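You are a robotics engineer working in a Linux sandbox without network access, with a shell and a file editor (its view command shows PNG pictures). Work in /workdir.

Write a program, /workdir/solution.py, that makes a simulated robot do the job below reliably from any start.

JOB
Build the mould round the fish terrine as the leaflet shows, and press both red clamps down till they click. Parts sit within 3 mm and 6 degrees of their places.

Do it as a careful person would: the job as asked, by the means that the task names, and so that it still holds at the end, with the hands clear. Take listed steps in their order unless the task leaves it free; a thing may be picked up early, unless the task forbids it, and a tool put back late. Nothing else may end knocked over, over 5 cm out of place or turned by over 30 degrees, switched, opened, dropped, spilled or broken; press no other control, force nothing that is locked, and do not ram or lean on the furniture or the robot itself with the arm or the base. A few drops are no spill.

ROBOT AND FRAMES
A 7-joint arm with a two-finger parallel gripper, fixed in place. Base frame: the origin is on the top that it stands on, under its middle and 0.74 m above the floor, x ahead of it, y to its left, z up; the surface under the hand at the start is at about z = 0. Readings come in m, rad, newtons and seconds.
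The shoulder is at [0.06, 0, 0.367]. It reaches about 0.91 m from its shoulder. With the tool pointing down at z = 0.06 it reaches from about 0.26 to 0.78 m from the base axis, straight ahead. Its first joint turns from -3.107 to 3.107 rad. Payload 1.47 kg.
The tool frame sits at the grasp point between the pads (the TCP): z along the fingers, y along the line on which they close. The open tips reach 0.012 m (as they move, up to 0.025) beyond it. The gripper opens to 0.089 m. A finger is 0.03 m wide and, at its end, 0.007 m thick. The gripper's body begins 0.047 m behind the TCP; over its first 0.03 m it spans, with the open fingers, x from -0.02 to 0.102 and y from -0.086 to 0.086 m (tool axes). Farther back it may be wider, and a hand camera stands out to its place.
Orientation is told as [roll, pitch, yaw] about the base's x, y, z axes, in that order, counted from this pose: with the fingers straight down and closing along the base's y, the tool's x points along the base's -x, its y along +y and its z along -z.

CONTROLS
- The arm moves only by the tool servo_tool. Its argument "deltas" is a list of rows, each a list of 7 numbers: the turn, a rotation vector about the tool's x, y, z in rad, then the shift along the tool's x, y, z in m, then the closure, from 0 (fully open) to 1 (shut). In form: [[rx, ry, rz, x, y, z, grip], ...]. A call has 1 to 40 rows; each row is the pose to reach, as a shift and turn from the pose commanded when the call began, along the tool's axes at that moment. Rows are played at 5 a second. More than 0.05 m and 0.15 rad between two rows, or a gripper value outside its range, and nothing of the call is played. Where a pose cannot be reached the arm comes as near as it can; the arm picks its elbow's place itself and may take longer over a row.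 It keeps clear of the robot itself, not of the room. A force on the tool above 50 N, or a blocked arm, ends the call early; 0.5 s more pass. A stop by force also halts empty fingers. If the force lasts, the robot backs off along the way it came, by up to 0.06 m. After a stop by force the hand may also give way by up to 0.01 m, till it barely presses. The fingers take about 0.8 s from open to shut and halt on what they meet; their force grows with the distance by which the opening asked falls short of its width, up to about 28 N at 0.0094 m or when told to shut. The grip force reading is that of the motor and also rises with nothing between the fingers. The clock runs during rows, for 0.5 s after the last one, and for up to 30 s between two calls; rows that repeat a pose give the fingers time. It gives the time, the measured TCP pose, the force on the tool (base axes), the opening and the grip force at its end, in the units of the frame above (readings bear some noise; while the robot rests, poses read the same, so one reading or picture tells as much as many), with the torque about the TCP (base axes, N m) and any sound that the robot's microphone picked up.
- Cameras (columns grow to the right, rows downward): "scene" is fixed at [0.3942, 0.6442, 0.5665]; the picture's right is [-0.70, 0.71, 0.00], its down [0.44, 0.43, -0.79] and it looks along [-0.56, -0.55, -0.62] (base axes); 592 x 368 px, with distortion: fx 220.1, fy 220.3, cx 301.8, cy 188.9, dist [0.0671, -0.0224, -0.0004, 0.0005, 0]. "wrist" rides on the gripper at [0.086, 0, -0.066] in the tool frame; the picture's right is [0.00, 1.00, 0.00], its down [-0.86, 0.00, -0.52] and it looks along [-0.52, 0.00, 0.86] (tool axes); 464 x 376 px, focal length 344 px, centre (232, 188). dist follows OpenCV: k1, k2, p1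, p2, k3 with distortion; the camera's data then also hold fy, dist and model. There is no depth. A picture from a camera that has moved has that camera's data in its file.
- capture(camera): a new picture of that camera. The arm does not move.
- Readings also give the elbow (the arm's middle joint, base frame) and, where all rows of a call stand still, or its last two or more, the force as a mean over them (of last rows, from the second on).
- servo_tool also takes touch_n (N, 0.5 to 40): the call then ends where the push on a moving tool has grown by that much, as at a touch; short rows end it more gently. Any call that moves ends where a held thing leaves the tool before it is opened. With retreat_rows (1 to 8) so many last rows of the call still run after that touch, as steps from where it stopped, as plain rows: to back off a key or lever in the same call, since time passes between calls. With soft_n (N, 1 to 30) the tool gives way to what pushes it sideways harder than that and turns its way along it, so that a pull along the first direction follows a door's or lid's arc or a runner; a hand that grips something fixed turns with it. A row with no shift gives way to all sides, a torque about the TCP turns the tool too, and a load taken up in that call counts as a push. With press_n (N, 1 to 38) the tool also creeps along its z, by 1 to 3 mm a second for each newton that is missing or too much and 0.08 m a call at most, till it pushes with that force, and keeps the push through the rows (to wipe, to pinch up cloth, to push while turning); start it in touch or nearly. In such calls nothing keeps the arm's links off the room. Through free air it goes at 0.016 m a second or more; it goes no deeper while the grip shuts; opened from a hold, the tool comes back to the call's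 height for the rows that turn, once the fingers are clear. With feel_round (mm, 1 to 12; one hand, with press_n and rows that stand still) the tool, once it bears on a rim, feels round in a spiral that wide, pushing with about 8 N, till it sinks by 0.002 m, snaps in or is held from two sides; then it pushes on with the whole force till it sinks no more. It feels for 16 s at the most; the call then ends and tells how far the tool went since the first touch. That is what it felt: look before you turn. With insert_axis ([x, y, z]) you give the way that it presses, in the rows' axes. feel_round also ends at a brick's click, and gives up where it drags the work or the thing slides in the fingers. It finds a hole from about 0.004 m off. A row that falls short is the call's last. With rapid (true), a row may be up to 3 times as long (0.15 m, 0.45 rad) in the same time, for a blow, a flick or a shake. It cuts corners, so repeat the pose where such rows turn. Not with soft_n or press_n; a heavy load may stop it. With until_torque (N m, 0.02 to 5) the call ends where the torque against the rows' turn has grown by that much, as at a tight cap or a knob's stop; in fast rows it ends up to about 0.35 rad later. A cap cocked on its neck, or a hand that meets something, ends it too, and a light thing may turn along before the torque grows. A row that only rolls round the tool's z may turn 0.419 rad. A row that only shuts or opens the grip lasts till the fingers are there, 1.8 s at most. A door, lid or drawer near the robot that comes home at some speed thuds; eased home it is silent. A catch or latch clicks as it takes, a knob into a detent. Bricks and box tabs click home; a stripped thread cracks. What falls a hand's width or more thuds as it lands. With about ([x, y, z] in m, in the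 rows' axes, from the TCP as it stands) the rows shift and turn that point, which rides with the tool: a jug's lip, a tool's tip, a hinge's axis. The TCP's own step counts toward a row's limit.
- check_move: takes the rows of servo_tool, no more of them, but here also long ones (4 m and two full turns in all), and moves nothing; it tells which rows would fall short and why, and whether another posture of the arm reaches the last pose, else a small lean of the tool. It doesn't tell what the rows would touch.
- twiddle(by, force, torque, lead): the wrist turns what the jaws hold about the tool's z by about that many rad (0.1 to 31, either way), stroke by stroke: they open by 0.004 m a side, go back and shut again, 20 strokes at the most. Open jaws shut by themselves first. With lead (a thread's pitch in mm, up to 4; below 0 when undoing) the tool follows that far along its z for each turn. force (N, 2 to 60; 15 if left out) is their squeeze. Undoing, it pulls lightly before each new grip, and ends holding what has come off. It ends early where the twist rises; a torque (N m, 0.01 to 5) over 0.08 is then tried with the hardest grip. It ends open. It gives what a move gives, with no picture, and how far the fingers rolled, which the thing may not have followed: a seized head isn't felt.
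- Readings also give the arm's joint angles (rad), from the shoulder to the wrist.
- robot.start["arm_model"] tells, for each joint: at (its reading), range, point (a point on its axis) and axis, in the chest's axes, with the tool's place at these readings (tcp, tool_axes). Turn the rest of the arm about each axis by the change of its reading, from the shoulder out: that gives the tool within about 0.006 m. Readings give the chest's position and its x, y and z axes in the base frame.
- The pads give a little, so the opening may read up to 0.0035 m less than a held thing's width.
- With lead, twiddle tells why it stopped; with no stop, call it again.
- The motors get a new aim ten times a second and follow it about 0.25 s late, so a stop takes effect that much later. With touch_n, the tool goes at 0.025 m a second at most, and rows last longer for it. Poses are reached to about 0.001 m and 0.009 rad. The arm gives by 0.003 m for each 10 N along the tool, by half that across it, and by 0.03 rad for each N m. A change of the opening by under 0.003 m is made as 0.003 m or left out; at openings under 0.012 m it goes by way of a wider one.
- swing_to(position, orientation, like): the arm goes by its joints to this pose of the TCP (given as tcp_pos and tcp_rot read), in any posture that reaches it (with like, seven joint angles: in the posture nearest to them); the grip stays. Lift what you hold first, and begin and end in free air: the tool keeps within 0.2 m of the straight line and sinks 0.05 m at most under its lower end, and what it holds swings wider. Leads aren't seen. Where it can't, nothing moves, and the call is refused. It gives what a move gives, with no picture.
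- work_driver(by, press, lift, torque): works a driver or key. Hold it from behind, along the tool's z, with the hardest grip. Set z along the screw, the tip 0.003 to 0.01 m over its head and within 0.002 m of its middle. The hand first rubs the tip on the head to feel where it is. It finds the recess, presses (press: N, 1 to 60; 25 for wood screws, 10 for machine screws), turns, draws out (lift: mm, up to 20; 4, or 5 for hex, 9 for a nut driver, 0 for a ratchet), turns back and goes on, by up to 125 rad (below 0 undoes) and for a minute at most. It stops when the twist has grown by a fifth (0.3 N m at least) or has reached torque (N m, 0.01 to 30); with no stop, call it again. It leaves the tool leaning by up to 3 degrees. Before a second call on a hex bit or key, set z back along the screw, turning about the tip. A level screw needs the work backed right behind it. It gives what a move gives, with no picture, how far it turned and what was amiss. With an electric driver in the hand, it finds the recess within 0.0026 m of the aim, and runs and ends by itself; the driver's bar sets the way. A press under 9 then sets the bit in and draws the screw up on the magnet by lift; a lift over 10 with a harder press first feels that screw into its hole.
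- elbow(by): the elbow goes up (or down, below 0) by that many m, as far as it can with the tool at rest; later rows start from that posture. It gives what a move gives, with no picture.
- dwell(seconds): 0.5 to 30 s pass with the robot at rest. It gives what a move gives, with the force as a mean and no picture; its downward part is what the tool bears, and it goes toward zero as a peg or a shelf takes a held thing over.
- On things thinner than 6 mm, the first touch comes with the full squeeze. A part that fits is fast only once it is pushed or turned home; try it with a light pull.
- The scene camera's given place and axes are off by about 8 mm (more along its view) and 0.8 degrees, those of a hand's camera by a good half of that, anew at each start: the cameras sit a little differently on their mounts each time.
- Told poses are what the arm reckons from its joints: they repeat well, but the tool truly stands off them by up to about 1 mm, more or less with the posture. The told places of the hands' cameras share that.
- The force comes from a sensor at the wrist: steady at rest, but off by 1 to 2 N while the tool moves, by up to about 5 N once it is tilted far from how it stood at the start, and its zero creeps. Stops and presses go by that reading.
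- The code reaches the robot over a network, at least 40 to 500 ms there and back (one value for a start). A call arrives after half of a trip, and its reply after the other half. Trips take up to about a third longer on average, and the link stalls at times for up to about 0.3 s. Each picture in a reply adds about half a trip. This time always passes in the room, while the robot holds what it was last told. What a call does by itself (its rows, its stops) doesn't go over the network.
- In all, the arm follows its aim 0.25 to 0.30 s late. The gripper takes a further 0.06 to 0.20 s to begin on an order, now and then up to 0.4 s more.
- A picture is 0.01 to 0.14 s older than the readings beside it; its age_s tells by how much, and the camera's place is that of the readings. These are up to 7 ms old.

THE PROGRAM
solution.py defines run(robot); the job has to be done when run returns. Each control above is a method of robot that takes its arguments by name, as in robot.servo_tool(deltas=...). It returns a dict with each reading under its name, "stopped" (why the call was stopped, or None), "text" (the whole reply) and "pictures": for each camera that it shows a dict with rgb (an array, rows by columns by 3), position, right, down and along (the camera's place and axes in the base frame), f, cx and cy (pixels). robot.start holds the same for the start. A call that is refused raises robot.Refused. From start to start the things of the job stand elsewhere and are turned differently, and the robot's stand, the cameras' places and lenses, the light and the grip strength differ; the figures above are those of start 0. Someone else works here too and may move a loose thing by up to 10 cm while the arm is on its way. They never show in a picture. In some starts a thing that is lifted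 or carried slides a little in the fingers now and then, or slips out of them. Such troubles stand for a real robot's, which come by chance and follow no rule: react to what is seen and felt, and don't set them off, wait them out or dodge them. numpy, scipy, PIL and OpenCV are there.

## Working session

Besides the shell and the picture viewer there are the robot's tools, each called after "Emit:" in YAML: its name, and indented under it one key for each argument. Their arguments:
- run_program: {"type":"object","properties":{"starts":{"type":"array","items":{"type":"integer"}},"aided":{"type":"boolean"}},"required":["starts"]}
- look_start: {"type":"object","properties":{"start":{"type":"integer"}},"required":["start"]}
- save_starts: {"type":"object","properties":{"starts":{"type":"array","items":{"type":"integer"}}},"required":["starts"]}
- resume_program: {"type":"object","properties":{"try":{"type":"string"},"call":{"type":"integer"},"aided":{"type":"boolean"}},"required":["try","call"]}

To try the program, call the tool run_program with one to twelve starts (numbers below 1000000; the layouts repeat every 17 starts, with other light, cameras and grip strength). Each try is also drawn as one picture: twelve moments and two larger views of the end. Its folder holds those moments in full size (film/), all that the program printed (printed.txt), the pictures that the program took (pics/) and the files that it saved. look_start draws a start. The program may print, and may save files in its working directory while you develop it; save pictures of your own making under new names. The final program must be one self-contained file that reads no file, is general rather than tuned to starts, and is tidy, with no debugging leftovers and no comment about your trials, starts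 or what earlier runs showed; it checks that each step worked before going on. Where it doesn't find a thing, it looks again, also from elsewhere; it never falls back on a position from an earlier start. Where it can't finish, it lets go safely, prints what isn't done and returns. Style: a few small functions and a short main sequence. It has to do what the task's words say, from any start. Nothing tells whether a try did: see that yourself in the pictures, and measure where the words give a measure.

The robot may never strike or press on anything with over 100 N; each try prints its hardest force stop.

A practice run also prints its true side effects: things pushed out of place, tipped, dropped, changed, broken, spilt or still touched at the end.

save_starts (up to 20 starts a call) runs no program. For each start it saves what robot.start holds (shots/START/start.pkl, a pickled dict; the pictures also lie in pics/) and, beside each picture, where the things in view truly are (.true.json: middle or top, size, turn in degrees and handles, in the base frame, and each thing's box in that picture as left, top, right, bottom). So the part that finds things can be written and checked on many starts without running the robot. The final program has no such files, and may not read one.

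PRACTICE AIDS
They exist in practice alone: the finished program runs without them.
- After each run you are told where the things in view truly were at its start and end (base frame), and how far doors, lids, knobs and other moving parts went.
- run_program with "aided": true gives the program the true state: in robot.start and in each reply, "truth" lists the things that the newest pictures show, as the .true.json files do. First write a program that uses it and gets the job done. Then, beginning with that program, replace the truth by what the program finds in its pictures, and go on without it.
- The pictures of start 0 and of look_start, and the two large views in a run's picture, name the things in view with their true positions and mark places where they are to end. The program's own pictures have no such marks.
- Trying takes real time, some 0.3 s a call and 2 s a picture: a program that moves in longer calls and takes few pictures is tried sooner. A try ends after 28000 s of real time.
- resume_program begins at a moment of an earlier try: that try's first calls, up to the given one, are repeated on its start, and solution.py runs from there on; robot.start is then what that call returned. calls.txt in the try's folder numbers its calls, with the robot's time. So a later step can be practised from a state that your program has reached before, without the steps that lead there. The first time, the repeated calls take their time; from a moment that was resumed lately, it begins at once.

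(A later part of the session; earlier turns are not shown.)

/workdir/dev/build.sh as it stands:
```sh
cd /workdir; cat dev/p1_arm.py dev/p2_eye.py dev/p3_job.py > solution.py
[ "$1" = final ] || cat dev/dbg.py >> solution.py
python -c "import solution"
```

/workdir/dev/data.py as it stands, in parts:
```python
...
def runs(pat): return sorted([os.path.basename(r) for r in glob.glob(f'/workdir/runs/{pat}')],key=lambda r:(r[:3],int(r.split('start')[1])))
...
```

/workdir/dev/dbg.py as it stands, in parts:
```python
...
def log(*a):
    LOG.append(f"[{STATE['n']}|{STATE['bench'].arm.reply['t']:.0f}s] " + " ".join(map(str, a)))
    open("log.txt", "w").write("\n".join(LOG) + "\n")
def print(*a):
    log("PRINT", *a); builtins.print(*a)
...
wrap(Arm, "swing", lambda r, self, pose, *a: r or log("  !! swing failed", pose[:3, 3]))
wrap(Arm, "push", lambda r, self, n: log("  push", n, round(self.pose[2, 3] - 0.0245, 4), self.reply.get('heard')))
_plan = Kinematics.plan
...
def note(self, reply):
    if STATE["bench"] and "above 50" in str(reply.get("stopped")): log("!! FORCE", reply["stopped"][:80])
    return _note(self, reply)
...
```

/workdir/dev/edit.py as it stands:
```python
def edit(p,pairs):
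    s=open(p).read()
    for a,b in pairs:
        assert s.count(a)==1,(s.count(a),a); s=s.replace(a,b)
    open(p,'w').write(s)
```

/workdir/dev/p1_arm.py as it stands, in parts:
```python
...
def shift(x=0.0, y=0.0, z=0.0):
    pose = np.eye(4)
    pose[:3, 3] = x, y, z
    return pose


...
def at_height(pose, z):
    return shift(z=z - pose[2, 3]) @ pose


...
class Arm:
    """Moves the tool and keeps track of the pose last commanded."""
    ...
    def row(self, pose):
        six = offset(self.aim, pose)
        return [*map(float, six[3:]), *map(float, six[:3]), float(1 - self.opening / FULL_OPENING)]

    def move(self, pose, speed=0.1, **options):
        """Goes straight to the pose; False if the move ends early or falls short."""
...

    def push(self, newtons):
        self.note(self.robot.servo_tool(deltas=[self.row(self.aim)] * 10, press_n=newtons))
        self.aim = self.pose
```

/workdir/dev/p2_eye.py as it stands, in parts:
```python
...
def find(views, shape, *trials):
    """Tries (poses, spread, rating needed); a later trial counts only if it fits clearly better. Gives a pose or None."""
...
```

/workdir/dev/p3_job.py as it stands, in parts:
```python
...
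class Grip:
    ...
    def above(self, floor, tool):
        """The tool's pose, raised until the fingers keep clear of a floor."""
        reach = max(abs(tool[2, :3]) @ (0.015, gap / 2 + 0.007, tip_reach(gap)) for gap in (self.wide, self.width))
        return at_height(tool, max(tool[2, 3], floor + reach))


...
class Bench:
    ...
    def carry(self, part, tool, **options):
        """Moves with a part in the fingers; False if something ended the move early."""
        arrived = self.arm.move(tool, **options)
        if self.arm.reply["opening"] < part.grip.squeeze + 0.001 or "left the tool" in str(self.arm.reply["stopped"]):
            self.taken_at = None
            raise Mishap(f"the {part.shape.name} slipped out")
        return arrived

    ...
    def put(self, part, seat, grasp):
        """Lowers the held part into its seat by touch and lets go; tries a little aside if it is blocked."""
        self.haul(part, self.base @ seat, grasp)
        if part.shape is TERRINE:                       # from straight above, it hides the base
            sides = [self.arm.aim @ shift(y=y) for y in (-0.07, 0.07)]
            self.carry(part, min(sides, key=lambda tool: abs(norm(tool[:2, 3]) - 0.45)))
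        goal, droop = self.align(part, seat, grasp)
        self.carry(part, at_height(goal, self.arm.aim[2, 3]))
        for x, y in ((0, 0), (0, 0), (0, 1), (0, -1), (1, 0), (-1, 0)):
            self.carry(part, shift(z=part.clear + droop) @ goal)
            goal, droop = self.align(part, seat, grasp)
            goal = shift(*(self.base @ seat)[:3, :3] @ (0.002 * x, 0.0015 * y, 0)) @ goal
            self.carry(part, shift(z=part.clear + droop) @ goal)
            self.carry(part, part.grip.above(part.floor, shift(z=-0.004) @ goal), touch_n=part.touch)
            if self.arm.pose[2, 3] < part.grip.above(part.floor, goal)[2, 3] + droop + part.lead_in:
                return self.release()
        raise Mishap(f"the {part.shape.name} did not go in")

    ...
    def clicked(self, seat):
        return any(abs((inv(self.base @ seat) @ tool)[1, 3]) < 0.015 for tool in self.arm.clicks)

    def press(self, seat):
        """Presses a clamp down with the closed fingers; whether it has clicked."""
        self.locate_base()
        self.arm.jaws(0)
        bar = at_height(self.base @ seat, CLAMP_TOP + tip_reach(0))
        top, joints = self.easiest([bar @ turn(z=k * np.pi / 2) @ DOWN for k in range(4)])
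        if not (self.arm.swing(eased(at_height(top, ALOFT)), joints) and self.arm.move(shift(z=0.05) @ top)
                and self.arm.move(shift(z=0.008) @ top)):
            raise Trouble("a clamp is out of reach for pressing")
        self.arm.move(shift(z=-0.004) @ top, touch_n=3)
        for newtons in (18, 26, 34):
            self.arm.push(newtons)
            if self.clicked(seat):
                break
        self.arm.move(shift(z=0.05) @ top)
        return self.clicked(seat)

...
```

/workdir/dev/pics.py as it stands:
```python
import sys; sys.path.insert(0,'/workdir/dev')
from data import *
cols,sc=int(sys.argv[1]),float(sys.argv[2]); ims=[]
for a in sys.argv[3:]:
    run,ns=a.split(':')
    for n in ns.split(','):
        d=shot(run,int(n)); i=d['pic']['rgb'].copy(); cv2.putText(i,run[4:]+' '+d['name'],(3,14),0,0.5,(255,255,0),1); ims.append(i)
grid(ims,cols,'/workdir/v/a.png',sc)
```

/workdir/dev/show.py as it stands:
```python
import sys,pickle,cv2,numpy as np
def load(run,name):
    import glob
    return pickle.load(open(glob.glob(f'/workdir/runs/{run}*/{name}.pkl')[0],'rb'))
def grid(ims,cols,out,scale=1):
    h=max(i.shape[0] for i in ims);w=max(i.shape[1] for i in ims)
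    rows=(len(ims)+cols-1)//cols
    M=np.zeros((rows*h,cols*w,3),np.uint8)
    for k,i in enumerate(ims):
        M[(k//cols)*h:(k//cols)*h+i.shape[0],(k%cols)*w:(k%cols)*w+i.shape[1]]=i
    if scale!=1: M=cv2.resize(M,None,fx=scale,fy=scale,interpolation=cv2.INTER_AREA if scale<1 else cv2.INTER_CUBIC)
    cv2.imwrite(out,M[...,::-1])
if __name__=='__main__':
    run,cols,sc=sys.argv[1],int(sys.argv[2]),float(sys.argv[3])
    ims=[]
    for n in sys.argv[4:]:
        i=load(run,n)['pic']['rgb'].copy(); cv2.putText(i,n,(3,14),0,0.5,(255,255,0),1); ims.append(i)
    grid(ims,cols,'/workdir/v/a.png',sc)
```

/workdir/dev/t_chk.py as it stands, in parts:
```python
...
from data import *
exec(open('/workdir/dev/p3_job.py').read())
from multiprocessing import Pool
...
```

Emit:
resume_program:
  try: "038_start16"
  call: 598
  aided: true

```text
start 16: the program ran to its end; ended at 1272 s after 5 calls; force stops 0; side effects: tm bridge0 is still touched; picture: runs/039_start16/film.png
truly, at the start (base frame, m): mould base middle [0.277, 0.414, 0.016], turned -17.0 degrees; long side plate middle [0.329, 0.671, 0.037], turned -97.0 degrees; end plate middle [0.265, 0.737, 0.037], turned -97.0 degrees; long side plate middle [0.401, 0.661, 0.037], turned -97.0 degrees; end plate middle [0.25, 0.622, 0.037], turned -97.0 degrees; fish terrine middle [0.225, 0.15, 0.029], turned -90.0 degrees; pressing board middle [0.301, 0.15, 0.022], turned -90.0 degrees; bridge clamp middle [0.363, 0.15, 0.051], turned 0.0 degrees; bridge clamp middle [0.415, 0.15, 0.051], turned 0.0 degrees; terrine tray middle [0.313, 0.15, 0.009], turned -90.0 degrees; terrine mould leaflet middle [0.574, 0.374, 0.133], turned -90.0 degrees
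truly, at the end (base frame, m): mould base middle [0.277, 0.414, 0.016], turned -17.0 degrees; long side plate middle [0.286, 0.444, 0.049], turned -17.0 degrees; end plate middle [0.358, 0.389, 0.049], turned -107.0 degrees; long side plate middle [0.268, 0.384, 0.049], turned -17.0 degrees; end plate middle [0.197, 0.438, 0.049], turned -107.0 degrees; pressing board middle [0.277, 0.414, 0.094], turned 163.0 degrees; bridge clamp middle [0.326, 0.401, 0.064], turned -17.0 degrees; bridge clamp middle [0.229, 0.428, 0.063], turned -17.0 degrees; terrine mould leaflet middle [0.574, 0.374, 0.133], turned -90.0 degrees; terrine tray middle [0.313, 0.15, 0.009], turned -90.0 degrees; plate drainer middle [0.329, 0.671, 0.01], turned -97.0 degrees
  -0.024  0.585 -1.848]
start [0.3252, 0.3988, 0.1347] [-0.002, -0.002, -0.291] [-1.0, 0.2, 0.6] [0.0, -0.14, 0.0] None
    [([0.277, 0.414, 0.016], -17.0, 0), ([0.325, 0.399, 0.064], -17.0, 0), ([0.229, 0.428, 0.063], -17.0, 0)]
18 [0.3266, 0.4012, 0.1345] [0.002, -0.002, -0.291] [-3.6, -4.7, 17.1] [-0.16, 0.01, 0.04] None
    [([0.277, 0.414, 0.016], -17.0, 0), ([0.326, 0.401, 0.064], -17.0, 2), ([0.229, 0.428, 0.063], -17.0, 0)]
t: 1265.9
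tcp_pos: [0.3266, 0.4012, 0.1345]
tcp_rot: [0.002, -0.002, -0.291]
contact_force: [-3.6, -4.7, 17.1]
mean force: [-3.72, -4.32, 16.59]
torque: [-0.16, 0.01, 0.04]
opening: 0.0
gripper_force: 22.3
joint angles: [0.946, 0.356, 0.038, 2.199, -0.024, 0.585, -1.848]
elbow: [0.1469, 0.1239, 0.6231]
joints allow a turn about the tool's z of: [5.411, -1.92]
chest position: [-0.0002, -0.0001, 0.3669]
chest axes: [[1.0, 0.0, 0.0002], [0.0, 1.0, 0.0002], [-0.0002, -0.0002, 1.0]]
26 [0.327, 0.4011, 0.1344] [0.002, 0.0, -0.291] [-5.8, -8.5, 25.7] [-0.23, 0.11, 0.03] None
    [([0.277, 0.414, 0.016], -17.0, 0), ([0.326, 0.401, 0.064], -17.0, 2), ([0.229, 0.428, 0.063], -17.0, 0)]
t: 1268.7
tcp_pos: [0.327, 0.4011, 0.1344]
tcp_rot: [0.002, 0.0, -0.291]
contact_force: [-5.8, -8.5, 25.7]
mean force: [-5.79, -8.49, 25.46]
torque: [-0.23, 0.11, 0.03]
opening: 0.0
gripper_force: 21.8
joint angles: [0.944, 0.358, 0.04, 2.197, -0.024, 0.586, -1.85]
elbow: [0.1469, 0.1239, 0.6231]
joints allow a turn about the tool's z of: [5.411, -1.92]
chest position: [-0.0002, -0.0001, 0.3669]
chest axes: [[1.0, 0.0, 0.0003], [0.0, 1.0, 0.0004], [-0.0003, -0.0004, 1.0]]
34 [0.3275, 0.4011, 0.1343] [0.002, 0.002, -0.291] [-7.8, -12.3, 34.2] [-0.29, 0.22, 0.05] None
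    [([0.277, 0.414, 0.016], -17.0, 0), ([0.326, 0.401, 0.064], -17.0, 2), ([0.229, 0.428, 0.063], -17.0, 0)]
t: 1271.5
tcp_pos: [0.3275, 0.4011, 0.1343]
tcp_rot: [0.002, 0.002, -0.291]
contact_force: [-7.8, -12.3, 34.2]
mean force: [-7.81, -12.09, 33.65]
torque: [-0.29, 0.22, 0.05]
opening: 0.0
gripper_force: 22.1
joint angles: [0.941, 0.358, 0.042, 2.197, -0.021, 0.586, -1.854]
elbow: [0.1481, 0.1239, 0.6228]
joints allow a turn about the tool's z of: [5.411, -1.92]
chest position: [-0.0002, -0.0002, 0.3669]
chest axes: [[1.0, 0.0, 0.0004], [0.0, 1.0, 0.0005], [-0.0004, -0.0005, 1.0]]
[([0.277, 0.414, 0.016], -17.0, 0), ([0.326, 0.401, 0.064], -17.0, 2), ([0.229, 0.428, 0.063], -17.0, 0)]
[([0.277, 0.414, 0.016], -17.0, 0), ([0.326, 0.401, 0.064], -17.0, 2), ([0.229, 0.428, 0.063], -17.0, 0)]
```

```bash
cd /workdir; PYTHONPATH=dev python - <<'EOF'
from edit import edit
edit('dev/p1_arm.py',[('''    def push(self, newtons):
        self.note(self.robot.servo_tool(deltas=[self.row(self.aim)] * 10, press_n=newtons))
        self.aim = self.pose
''','''    def push(self, newtons, over):
        """Presses along the tool, steering back over a place, since the arm gives sideways under load."""
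        drift = (self.pose - over)[:2, 3]
        rows = [self.row(shift(*-min(1, k / 4) * drift) @ self.aim) for k in range(1, 11)]
        self.note(self.robot.servo_tool(deltas=rows, press_n=newtons))
        self.aim = self.pose
''')])
edit('dev/p3_job.py',[('''        for newtons in (18, 26, 34):
            self.arm.push(newtons)
''','''        for newtons in (10, 18, 18, 24, 24, 30, 30):
            self.arm.push(newtons, top)
''')])
edit('dev/dbg.py',[('''lambda r, self, n: log("  push", n, round(self.pose[2, 3] - 0.0245, 4), self.reply.get('heard')))''','''lambda r, self, n, o: log("  push", n, round(self.pose[2, 3] - 0.0245, 4), self.reply.get('heard'), (self.pose - o)[:2, 3], self.reply["contact_force"]))''')])
EOF
cat dev/p1_arm.py dev/p2_eye.py dev/p3_job.py > solution.py; cat >> solution.py <<'EOF'

def run(robot):
    np.set_printoptions(precision=4, suppress=True, linewidth=170)
    arm = Arm(robot); arm.opening = 0
    top = arm.pose
    def show(tag):
        r = arm.reply
        print(tag, r["tcp_pos"], r["tcp_rot"], r["contact_force"], r["torque"], r.get("heard"))
        print("   ", [(t["centre"], t["yaw"], t["tilt"]) for t in r.get("truth", []) if t["name"] in ("bridge clamp",)])
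    show("start")
    for n in (10, 18, 18, 24, 24):
        arm.push(n, top); show(n)
        if arm.clicks: break
    arm.move(shift(z=0.05) @ top); show("up")
EOF
```

```text
(no output)
```

Emit:
resume_program:
  try: "038_start16"
  call: 598
  aided: true

```text
start 16: the program ran to its end; ended at 1270 s after 3 calls; force stops 0; side effects: none; picture: runs/040_start16/film.png
truly, at the start (base frame, m): mould base middle [0.277, 0.414, 0.016], turned -17.0 degrees; long side plate middle [0.329, 0.671, 0.037], turned -97.0 degrees; end plate middle [0.265, 0.737, 0.037], turned -97.0 degrees; long side plate middle [0.401, 0.661, 0.037], turned -97.0 degrees; end plate middle [0.25, 0.622, 0.037], turned -97.0 degrees; fish terrine middle [0.225, 0.15, 0.029], turned -90.0 degrees; pressing board middle [0.301, 0.15, 0.022], turned -90.0 degrees; bridge clamp middle [0.363, 0.15, 0.051], turned 0.0 degrees; bridge clamp middle [0.415, 0.15, 0.051], turned 0.0 degrees; terrine tray middle [0.313, 0.15, 0.009], turned -90.0 degrees; terrine mould leaflet middle [0.574, 0.374, 0.133], turned -90.0 degrees
truly, at the end (base frame, m): mould base middle [0.277, 0.414, 0.016], turned -17.0 degrees; long side plate middle [0.286, 0.444, 0.049], turned -17.0 degrees; end plate middle [0.358, 0.389, 0.049], turned -107.0 degrees; long side plate middle [0.268, 0.384, 0.049], turned -17.0 degrees; end plate middle [0.197, 0.438, 0.049], turned -107.0 degrees; pressing board middle [0.277, 0.414, 0.094], turned 163.0 degrees; bridge clamp middle [0.325, 0.4, 0.063], turned -17.0 degrees; bridge clamp middle [0.229, 0.428, 0.063], turned -17.0 degrees; terrine mould leaflet middle [0.574, 0.374, 0.133], turned -90.0 degrees; terrine tray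 middle [0.313, 0.15, 0.009], turned -90.0 degrees; plate drainer middle [0.329, 0.671, 0.01], turned -97.0 degrees
start [0.3252, 0.3988, 0.1347] [-0.002, -0.002, -0.291] [-1.0, 0.2, 0.6] [0.0, -0.14, 0.0] None
    [([0.325, 0.399, 0.064], -17.0, 0), ([0.229, 0.428, 0.063], -17.0, 0)]
10 [0.3264, 0.4013, 0.1346] [0.004, -0.002, -0.291] [-2.3, -1.6, 10.8] [-0.09, -0.03, -0.01] None
    [([0.326, 0.401, 0.064], -17.0, 2), ([0.229, 0.428, 0.063], -17.0, 0)]
18 [0.3252, 0.3998, 0.1332] [0.005, -0.002, -0.291] [-3.7, -2.2, 16.4] [-0.12, 0.04, -0.02] snap
    [([0.325, 0.4, 0.063], -17.0, 0), ([0.229, 0.428, 0.063], -17.0, 0)]
up [0.3237, 0.3964, 0.1749] [-0.005, 0.0, -0.293] [-0.6, 0.2, -0.5] [-0.02, -0.1, -0.02] None
    [([0.325, 0.4, 0.063], -17.0, 0), ([0.229, 0.428, 0.063], -17.0, 0)]
```

```bash
cd /workdir; cat runs/040_start16/printed.txt
```

```text
start [0.3252, 0.3988, 0.1347] [-0.002, -0.002, -0.291] [-1.0, 0.2, 0.6] [0.0, -0.14, 0.0] None
    [([0.325, 0.399, 0.064], -17.0, 0), ([0.229, 0.428, 0.063], -17.0, 0)]
10 [0.3264, 0.4013, 0.1346] [0.004, -0.002, -0.291] [-2.3, -1.6, 10.8] [-0.09, -0.03, -0.01] None
    [([0.326, 0.401, 0.064], -17.0, 2), ([0.229, 0.428, 0.063], -17.0, 0)]
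18 [0.3252, 0.3998, 0.1332] [0.005, -0.002, -0.291] [-3.7, -2.2, 16.4] [-0.12, 0.04, -0.02] snap
    [([0.325, 0.4, 0.063], -17.0, 0), ([0.229, 0.428, 0.063], -17.0, 0)]
up [0.3237, 0.3964, 0.1749] [-0.005, 0.0, -0.293] [-0.6, 0.2, -0.5] [-0.02, -0.1, -0.02] None
    [([0.325, 0.4, 0.063], -17.0, 0), ([0.229, 0.428, 0.063], -17.0, 0)]
```

```bash
cd /workdir; grep -v -E "    fit" runs/038_start10/log.txt | head -62 | tail -48 | cut -c1-200; grep -v -E "    fit" runs/038_start12/log.txt | head -62 | tail -48 | cut -c1-200 | grep -E "terrine|in hand|JOLT|PRINT|base"
```

```text
[26|130s] approach terrine err [-0.1  0.2  1. ] -0.3 tilt 0.7/0 standing [0.    0.    0.016] tool z [-0.2  -0.23 -0.95] [-0.1 -0.  -0.   2.9 -0.5  0.5 -0.4]
[26|133s]   move True {'touch_n': 4} [-0.0001 -0.0001  0.0001] 0.066  None
[26|140s] picked 0.0521 [-0.4, -0.1, -4.4]
[27|147s]   in hand [ 0.0082  0.0004 -0.0319  0.     -0.5677  0.    ] err [-20.2   0.5 -21.9] 0.5 tilt 32.7/1
[27|147s]   base err [-0.3 -0.2  0. ] -0.4 tilt 0.0/0
[28|151s]   in hand [ 0.0065  0.0004 -0.0317 -0.     -0.558   0.    ] err [-20.7   0.4 -20.8] 0.5 tilt 26.2/6
[28|151s]   base err [-0.3 -0.2  0. ] -0.4 tilt 0.0/0
[28|156s]   move True {'touch_n': 3.0} [-0.0003  0.0003 -0.0002] 0.0521  None
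[28|160s] put
[30|168s]   base err [-0.2 -0.4  0. ] -0.4 tilt 0.0/0
[30|168s] !! NOT SEATED terrine [ 0.0082 -0.0005  0.0012 -0.0093  0.007  -0.0188] err [-0.4 -0.5  1.2] -0.5 tilt 0.7/0
[30|174s]   ways [0.9 0.9 0.9] 2.7
[33|193s] approach terrine err [-0.9 -0.6  0. ] -0.6 tilt 0.0/0 standing [0.    0.    0.016] tool z [ 0. -0. -1.] [ 0.7  0.3 -0.2  2.4  0.1  0.4 -2.1]
[33|196s]   move True {'touch_n': 4} [ 0.0001 -0.0003  0.0004] 0.066  None
[33|202s] picked 0.0521 [-0.2, -0.3, -4.5]
[33|202s] !! JOLT base at terrine 0.049
[34|205s]   in hand [ 0.001  -0.0006 -0.0001 -0.     -0.0001 -0.    ] err [-0.4 -0.8 -0.2] -0.3 tilt 0.0/0
[34|205s]   base err [-34.5 -36.    0. ] 14.8 tilt 0.0/0
[35|210s]   in hand [ 0.0012 -0.0006 -0.0005 -0.     -0.0036  0.    ] err [-0.  -0.7 -0.3] -0.3 tilt 0.2/0
[35|210s]   base err [-34.5 -36.    0. ] 14.8 tilt 0.0/0
[35|213s]   move False {'touch_n': 3.0} [-0.0006  0.      0.0098] 0.0521 row 2: the force on the tool changed by None
[35|216s] put
[37|225s] PRINT the base is not where it was; trying again
[43|249s] seek mould base err [-0.5 -0.2  0. ] -0.5 tilt 0.0/0
[43|249s] located base err [-0.5 -0.2  0. ] -0.5 tilt 0.0/0
[49|270s] seek terrine err [-0.8  1.2 -0.2] 0.6 tilt 5.7/7
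[49|280s]   ways [0.8 0.9 1. ] 2.8
[52|302s] approach terrine err [-0.1  0.5 -0.1] 0.5 tilt 7.5/7 standing [0.    0.    0.016] tool z [ 0.09  0.09 -0.99] [ 0.4  0.3  0.   2.3 -0.1  0.5  1. ]
[52|306s]   move True {'touch_n': 4} [-0.0001 -0.      0.0001] 0.066  None
[52|311s] picked 0.0521 [0.0, -0.4, -4.0]
[53|315s]   in hand [ 0.0005  0.0003 -0.0018  0.     -0.0225 -0.    ] err [-0.1  0.3 -1.3] 0.4 tilt 1.5/2
[53|315s]   base err [-0.4  0.   0. ] -0.4 tilt 0.0/0
[54|319s]   in hand [ 0.001   0.0008 -0.0011 -0.     -0.0248  0.    ] err [ 0.1  0.7 -0.8] -0.4 tilt 0.0/1
[54|319s]   base err [-0.4  0.   0. ] -0.4 tilt 0.0/0
[54|323s]   move False {'touch_n': 3.0} [-0.0004 -0.0004  0.0034] 0.0521 row 3: the force on the tool changed by None
[54|326s] put
[56|334s]   base err [-0.3 -0.1  0. ] -0.5 tilt 0.0/0
[56|334s] SEATED terrine [-0.0001 -0.0001  0.      0.      0.      0.005 ] err [0.3 0.5 0. ] -0.2 tilt 0.0/0
[56|340s]   ways [1.6 1.7 1.7] 5.5
[59|365s] approach long plate err [-0.2  0.5  0. ] -0.0 tilt 0.0/0 standing [0.    0.    0.046] tool z [ 0.1   0.11 -0.99] [ 0.3  1.  -0.1  1.1  0.2  0.9 -0.7]
[59|368s]   move True {'touch_n': 4} [-0.0004  0.0007 -0.    ] 0.0297  None
[59|370s]   shut 0.004 [0.1, -0.4, 0.5]
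[59|375s] picked 0.004 [-0.1, -0.3, -1.3]
[60|380s]   in hand [ 0.  0.  0.  0. -0. -0.] err [ 0.2 -0.   0.4] 0.4 tilt 0.1/0
[60|380s]   base err [-0.2 -0.4  0. ] -0.4 tilt 0.0/0
[61|383s]   in hand [-0.  0.  0. -0.  0.  0.] err [-0.2  0.5 -0.4] 0.3 tilt 0.2/0
[61|383s]   base err [-0.2 -0.4  0. ] -0.4 tilt 0.0/0
[61|388s]   move True {'touch_n': 3.0} [-0.0004  0.0004  0.0003] 0.004  None
[26|117s] approach terrine err [-0.5 -0.1 -0. ] -0.1 tilt 0.0/0 standing [0.    0.    0.016] tool z [-0.  0. -1.] [-1.1 -0.1 -0.1  3.  -0.   0.2 -1.2]
[27|133s]   in hand [-0.0001  0.0004 -0.0004  0.      0.0044 -0.    ] err [-1.   0.2  0.3] -0.5 tilt 0.1/0
[27|133s]   base err [-0.5  0.1  0. ] -0.4 tilt 0.0/0
[28|137s]   in hand [ 0.0004  0.0006 -0.0007  0.     -0.0034 -0.    ] err [-0.3  0.8 -0.3] -0.5 tilt 0.4/0
[28|137s]   base err [-0.5  0.1  0. ] -0.4 tilt 0.0/0
[30|151s]   base err [-0.3  0.3  0. ] -0.5 tilt 0.0/0
[30|151s] !! NOT SEATED terrine [-0.0013 -0.0014 -0.      0.      0.      0.0004] err [-0.6 -0.2  0. ] -0.4 tilt 0.0/0
[33|177s] approach terrine err [-0.1 -0.4  0. ] -0.3 tilt 0.0/0 standing [0.    0.    0.016] tool z [-0.  0. -1.] [-0.9  0.3  0.1  2.4 -0.1  0.5  0.7]
[33|186s] !! JOLT base at terrine 0.047
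[34|189s]   in hand [ 0.0001  0.0003 -0.0005  0.     -0.0031 -0.    ] err [-0.4  0.3  0.2] -0.2 tilt 0.4/0
[34|189s] PRINT the base is not where it was; trying again
[40|221s] seek mould base err [-0.4  0.1  0. ] -0.4 tilt 0.0/0
[40|221s] located base err [-0.4  0.1  0. ] -0.4 tilt 0.0/0
[46|241s] seek terrine err [-0.4  0.2 -0.1] -0.3 tilt 0.4/0
[49|273s] approach terrine err [-0.   0.2  0. ] -0.3 tilt 0.0/0 standing [0.    0.    0.016] tool z [-0.  0. -1.] [-0.7  0.3 -0.1  2.4  0.1  0.5  0.6]
[50|284s]   in hand [ 0.0004 -0.0001  0.     -0.     -0.002  -0.    ] err [ 0.6 -0.4 -0.1] -0.4 tilt 0.2/0
[50|284s]   base err [-0.2  0.4 -0. ] -0.5 tilt 0.0/0
[51|288s]   in hand [ 0.0003 -0.0002 -0.0001  0.     -0.0004 -0.    ] err [ 0.3 -0.4  0. ] -0.3 tilt 0.2/0
[51|288s]   base err [-0.2  0.4 -0. ] -0.5 tilt 0.0/0
[53|302s]   base err [-0.5  0.5 -0. ] -0.5 tilt 0.0/0
[53|302s] SEATED terrine [ 0.0008  0.0002 -0.      0.      0.      0.0074] err [ 0.2 -0.3  0. ] -0.1 tilt 0.0/0
[56|339s] !! JOLT base at long plate 0.096
[57|344s]   in hand [ 0.  0.  0.  0. -0. -0.] err [ 0.4  0.5 -0.7] -0.2 tilt 0.2/0
[57|344s] PRINT the base is not where it was; trying again
[63|382s] seek terrine err [-0.4 -0.4  0. ] -0.2 tilt 0.0/0
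[63|382s] located base err [-0.3  0.6 -0. ] -0.2 tilt 0.0/0
```

```bash
cd /workdir; grep -E "^\[2[78]\|" runs/038_start10/log.txt | cut -c1-180; python dev/pics.py 2 1.4 038_start10:27,28; cat dev/data.py | head -40; ls dev
```

```text
[27|147s]     fit terrine 1 0.13 [0.3993 0.1067 0.1338] 2.383 0.009
[27|147s]     fit terrine 1 0.67 [0.3926 0.1123 0.1026] 2.383 0.571
[27|147s]   in hand [ 0.0082  0.0004 -0.0319  0.     -0.5677  0.    ] err [-20.2   0.5 -21.9] 0.5 tilt 32.7/1
[27|147s]   base err [-0.3 -0.2  0. ] -0.4 tilt 0.0/0
[28|151s]     fit terrine 1 0.17 [0.4429 0.1624 0.1227] 2.381 0.108
[28|151s]     fit terrine 1 0.58 [0.4406 0.1649 0.0908] 2.383 0.457
[28|151s]   in hand [ 0.0065  0.0004 -0.0317 -0.     -0.558   0.    ] err [-20.7   0.4 -20.8] 0.5 tilt 26.2/6
[28|151s]   base err [-0.3 -0.2  0. ] -0.4 tilt 0.0/0
[28|156s]   move True {'touch_n': 3.0} [-0.0003  0.0003 -0.0002] 0.0521  None
[28|160s] put
import glob,pickle,os,sys,numpy as np,cv2
sys.path.insert(0,'/workdir/dev')
from p1_arm import *
NAMES = dict(base="mould base", terrine="fish terrine", long="long side plate", end="end plate", board="pressing board", clamp="bridge clamp", tray="terrine tray",drainer="plate drainer")
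def shots(run,pat=''):
    out=[]
    for f in sorted(glob.glob(f'/workdir/runs/{run}/*{pat}*.pkl'),key=lambda f:int(os.path.basename(f).split('_')[0])):
        d=pickle.load(open(f,'rb'));d['name']=os.path.basename(f)[:-4];out.append(d)
    return out
def truths(d,kind):
    out=[]
    for t in d['truth']:
        if t['name']==NAMES[kind] and 'size' in t:
            p=shift(*t["centre"]) @ turn(z=np.radians(t["yaw"] + 90 * (kind == "clamp"))) @ shift(z=-t["size"][2] / 2)
            if all(norm(p[:3,3]-o[:3,3])>1e-3 for o in out): out.append(p)
    return out
def runs(pat): return sorted([os.path.basename(r) for r in glob.glob(f'/workdir/runs/{pat}')],key=lambda r:(r[:3],int(r.split('start')[1])))
exec(open('/workdir/dev/p2_eye.py').read())
np.set_printoptions(precision=4,suppress=True,linewidth=200)
SH=dict(base=BASE,terrine=TERRINE,long=LONG_PLATE,end=END_PLATE,board=BOARD,clamp=CLAMP,tray=TRAY,drainer=DRAINER)
def view(d,mount=np.eye(4),covers=()): return View(d['pic'],finger_covers(d['tool'],d['opening'])).set_up(mount,covers)
def draw(v,items,scale=2,reach=2):
    im=v.rgb.copy(); im[v.depth<5]=im[v.depth<5]*0.85+[25,0,25]
    im=cv2.resize(im.clip(0,255).astype(np.uint8),None,fx=scale,fy=scale,interpolation=cv2.INTER_CUBIC)
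    for shape,pose in items:
        e,found,n,c=v.match(shape,pose,reach);at=v.pixels(v.outline(e,pose)[0])
        for a,f,cc in zip(at,found,c):
            ok=norm(a-f)<1.2 and cc>8
            cv2.circle(im,tuple(np.int32(((a+.5)*scale-.5)*16)),16,(0,255,0) if ok else (255,0,255),-1,cv2.LINE_AA,4)
    return im
from show import grid

def err(T,P):
    o=offset(T,P)
    if abs(o[5])>1.6 or norm(o[3:])>1.6:o=offset(T,P@turn(z=np.pi))
    return o
BYNAME={s.name:s for s in SH.values()}
def dview(d,extra=(),things=True):
    return view(d,d['mount'],[b for n,p in d['things']*things for b in BYNAME[n].covers(p)]+list(extra))
def one(run,n): return shots(run,f'{n:02d}_')[0] if False else [d for d in shots(run) if int(d['name'].split('_')[0])==n][0]
build.sh
clampstat.py
col.py
data.py
dbg.py
drop.sh
edit.py
fallen.py
fit0.py
k1.py
k2.py
k3.py
lay.py
lay2.py
lib0.py
m1.py
m2.py
m3.py
mounts.pkl
offs.py
offs2.py
p1_arm.py
p2_033.py
p2_036.py
p2_eye.py
p2_old.py
p3_033.py
p3_036.py
p3_job.py
p3_old.py
pics.py
resume.py
show.py
slidestat.py
sum.sh
t1.py
t10.py
t11.py
t12.py
t13.py
t14.py
t2.py
t3.py
t4.py
t5.py
t6.py
t7.py
t8.py
t9.py
t_chk.py
t_inhand.py
t_ov.py
t_z.py
where.py
x0.npy
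x1.npy
x2.py
x4.py
x_drop.py
x_job1.py
x_job2.py
x_job3.py
x_move.py
```

View /workdir/v/a.png

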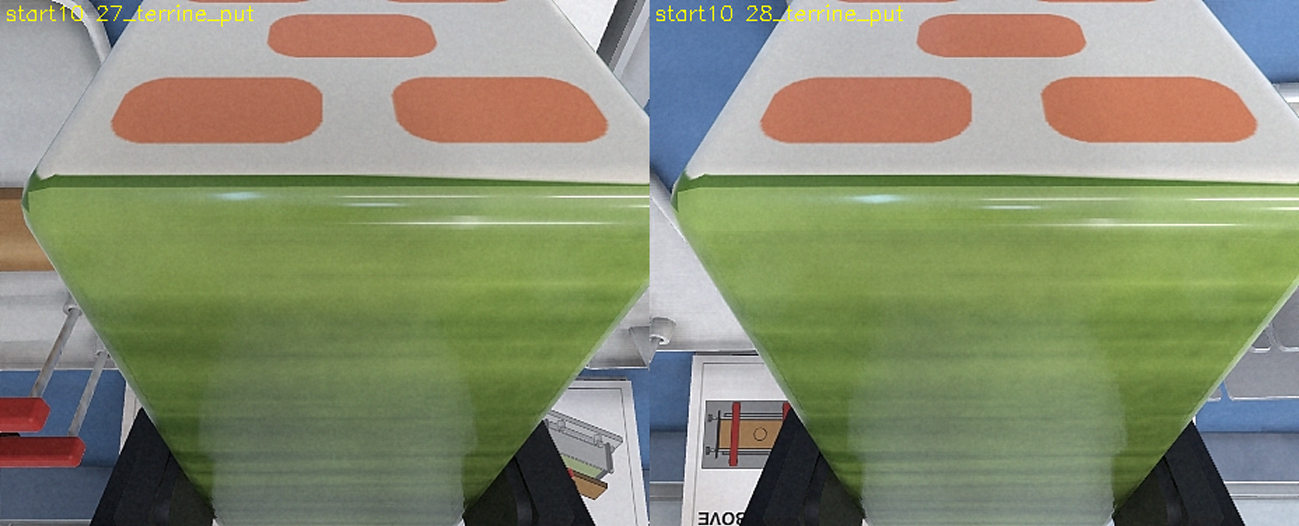

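```bash
cd /workdir; cat > dev/t_lean.py <<'EOF'
import sys; sys.path.insert(0,'/workdir/dev')
from data import *
import re
for r in runs('03[3-8]_*')+runs('02[3-9]_*'):
    fs=sorted(glob.glob(f'/workdir/runs/{r}/*terrine_put.pkl'))
    if not fs or not os.path.exists(f'/workdir/runs/{r}/log.txt'): continue
    d=pickle.load(open(fs[0],'rb'))
    lean=d['tool'][2,0]
    if abs(lean)<0.1: continue
    n=int(os.path.basename(fs[0]).split('_')[0])
    L=[l for l in open(f'/workdir/runs/{r}/log.txt') if l.startswith(f'[{n}|')]
    print(r, round(lean,2), [l.split()[4] for l in L if 'fit terrine' in l], [l[l.find('err'):].strip() for l in L if 'in hand' in l])
EOF
python dev/t_lean.py
```

```text
033_start17 0.29 ['0.56', '0.8'] ['err [ 0.8  0.3 -0.4] -0.1 tilt 0.4/1']
033_start20 0.3 ['0.73'] ['err [-0.2 -0.2  0.6] -0.6 tilt 1.2/0']
033_start21 0.3 ['0.33', '0.7'] ['err [-14.7  -0.   -0.3] -0.8 tilt 0.8/0']
033_start22 -0.3 ['0.3', '0.38'] ['err [ 0.9 -0.9 -0.7] -0.3 tilt 0.2/0']
033_start23 -0.29 ['0.42', '0.67'] ['err [ 21.2  -1.9 -21.6] 0.1 tilt 27.9/0']
033_start24 0.3 ['0.74'] ['err [-0.7 -0.2 -0.7] 0.4 tilt 0.9/0']
033_start25 0.29 ['0.67', '0.67'] ['err [-0.9 -0.1 -1.9] 0.4 tilt 0.2/0']
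033_start26 -0.15 ['0.71', '0.72'] ['err [-0.5 -0.5 -1.6] -0.1 tilt 0.8/0']
036_start22 -0.3 ['0.23', '0.23'] ['err [ 1.1  0.1 -0.5] -0.1 tilt 0.1/0']
036_start25 0.3 ['0.67', '0.7'] ['err [-0.6 -0.1 -1.8] 0.3 tilt 0.3/0']
036_start27 -0.29 ['0.74'] ['err [-0.8 -0.2  1.2] 0.3 tilt 0.3/0']
036_start30 0.29 ['0.63', '0.67'] ['err [0.5 0.1 0.3] -0.1 tilt 0.3/0']
036_start31 -0.3 ['0.02', '0.78'] ['err [-2.4 -0.1 -2.7] -0.3 tilt 1.3/2']
036_start32 0.29 ['0.81'] ['err [-0.4 -0.2  0.2] 0.3 tilt 0.9/0']
036_start33 -0.29 ['0.71', '0.71'] ['err [-1.8  0.6  0.1] 0.1 tilt 0.4/0']
037_start7 0.3 ['0.75'] ['err [ 0.1  0.1 -1. ] 0.2 tilt 0.2/0']
037_start10 -0.29 ['0.6', '0.7'] ['err [0.  0.5 0.8] 0.2 tilt 0.2/0']
037_start16 -0.3 ['0.76'] ['err [ 0.3  0.3 -0.3] 0.4 tilt 0.4/1']
038_start7 0.29 ['0.76'] ['err [ 0.4  0.3 -1.2] 0.3 tilt 0.3/0']
038_start8 0.3 ['0.76'] ['err [ 0.7 -0.3 -0.8] -0.1 tilt 0.3/0']
038_start10 -0.29 ['0.13', '0.67'] ['err [-20.2   0.5 -21.9] 0.5 tilt 32.7/1']
038_start16 -0.29 ['0.82'] ['err [0.3 0.1 0.1] 0.1 tilt 0.2/0']
023_start34 0.29 ['0.31', '0.68'] ['err [-0.8  1.2 -0.1] -0.3 tilt 1.0/1']
023_start37 -0.29 ['0.62', '0.62'] ['err [-0.2  0.2  0.5] 0.2 tilt 0.2/0']
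023_start38 0.29 ['0.62', '0.64'] ['err [0.1 1.  0.6] 0.3 tilt 1.3/0']
023_start39 -0.3 ['0.18', '0.15'] ['err [ 1.3  0.4 -0.1] -0.4 tilt 0.1/0']
023_start40 -0.3 ['0.27', '0.32'] ['err [ 1.2 -1.1 -0.2] 0.2 tilt 0.1/0']
023_start41 0.29 ['0.55', '0.67'] ['err [-0.7  1.  -2.5] 0.3 tilt 1.4/0']
023_start42 0.3 ['0.56', '0.61'] ['err [ 0.   0.4 -1.6] 0.6 tilt 0.5/0']
023_start43 -0.15 ['0.65'] ['err [-0.3 -0.1  0.2] -0.4 tilt 0.2/0']
023_start44 -0.3 ['0.2', '0.29'] ['err [ 1.8 -1.8  1.9] -0.4 tilt 0.2/0']
025_start43 -0.15 ['0.74'] ['err [-1.3 -0.5  0.9] -0.3 tilt 0.7/0']
025_start44 -0.29 ['0.65', '0.74'] ['err [-0.5  0.3  0.3] -0.3 tilt 0.4/0']
```

```bash
cd /workdir; PYTHONPATH=dev python - <<'EOF'
from edit import edit
edit('dev/p3_job.py',[('''            self.carry(part, part.grip.above(part.floor, shift(z=-0.004) @ goal), touch_n=part.touch)
''','''            deepest = at_height(goal, min(goal[2, 3], (self.base @ seat @ grasp)[2, 3]) - 0.004)
            self.carry(part, part.grip.above(part.floor, deepest), touch_n=part.touch)
'''),('''        self.arm.move(shift(z=0.05) @ top)
        return self.clicked(seat)''','''        self.arm.move(shift(z=0.06) @ top)
        return self.clicked(seat)''')])
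EOF
sh dev/build.sh; awk 'length>120{print FILENAME": "FNR": "length}' dev/p1_arm.py dev/p2_eye.py dev/p3_job.py
```

```text
dev/p2_eye.py: 87: 142
dev/p2_eye.py: 95: 124
dev/p2_eye.py: 102: 121
dev/p2_eye.py: 139: 128
dev/p2_eye.py: 289: 122
dev/p3_job.py: 159: 126
dev/p3_job.py: 264: 125
dev/p3_job.py: 302: 121
dev/p3_job.py: 313: 123
dev/p3_job.py: 476: 125
```

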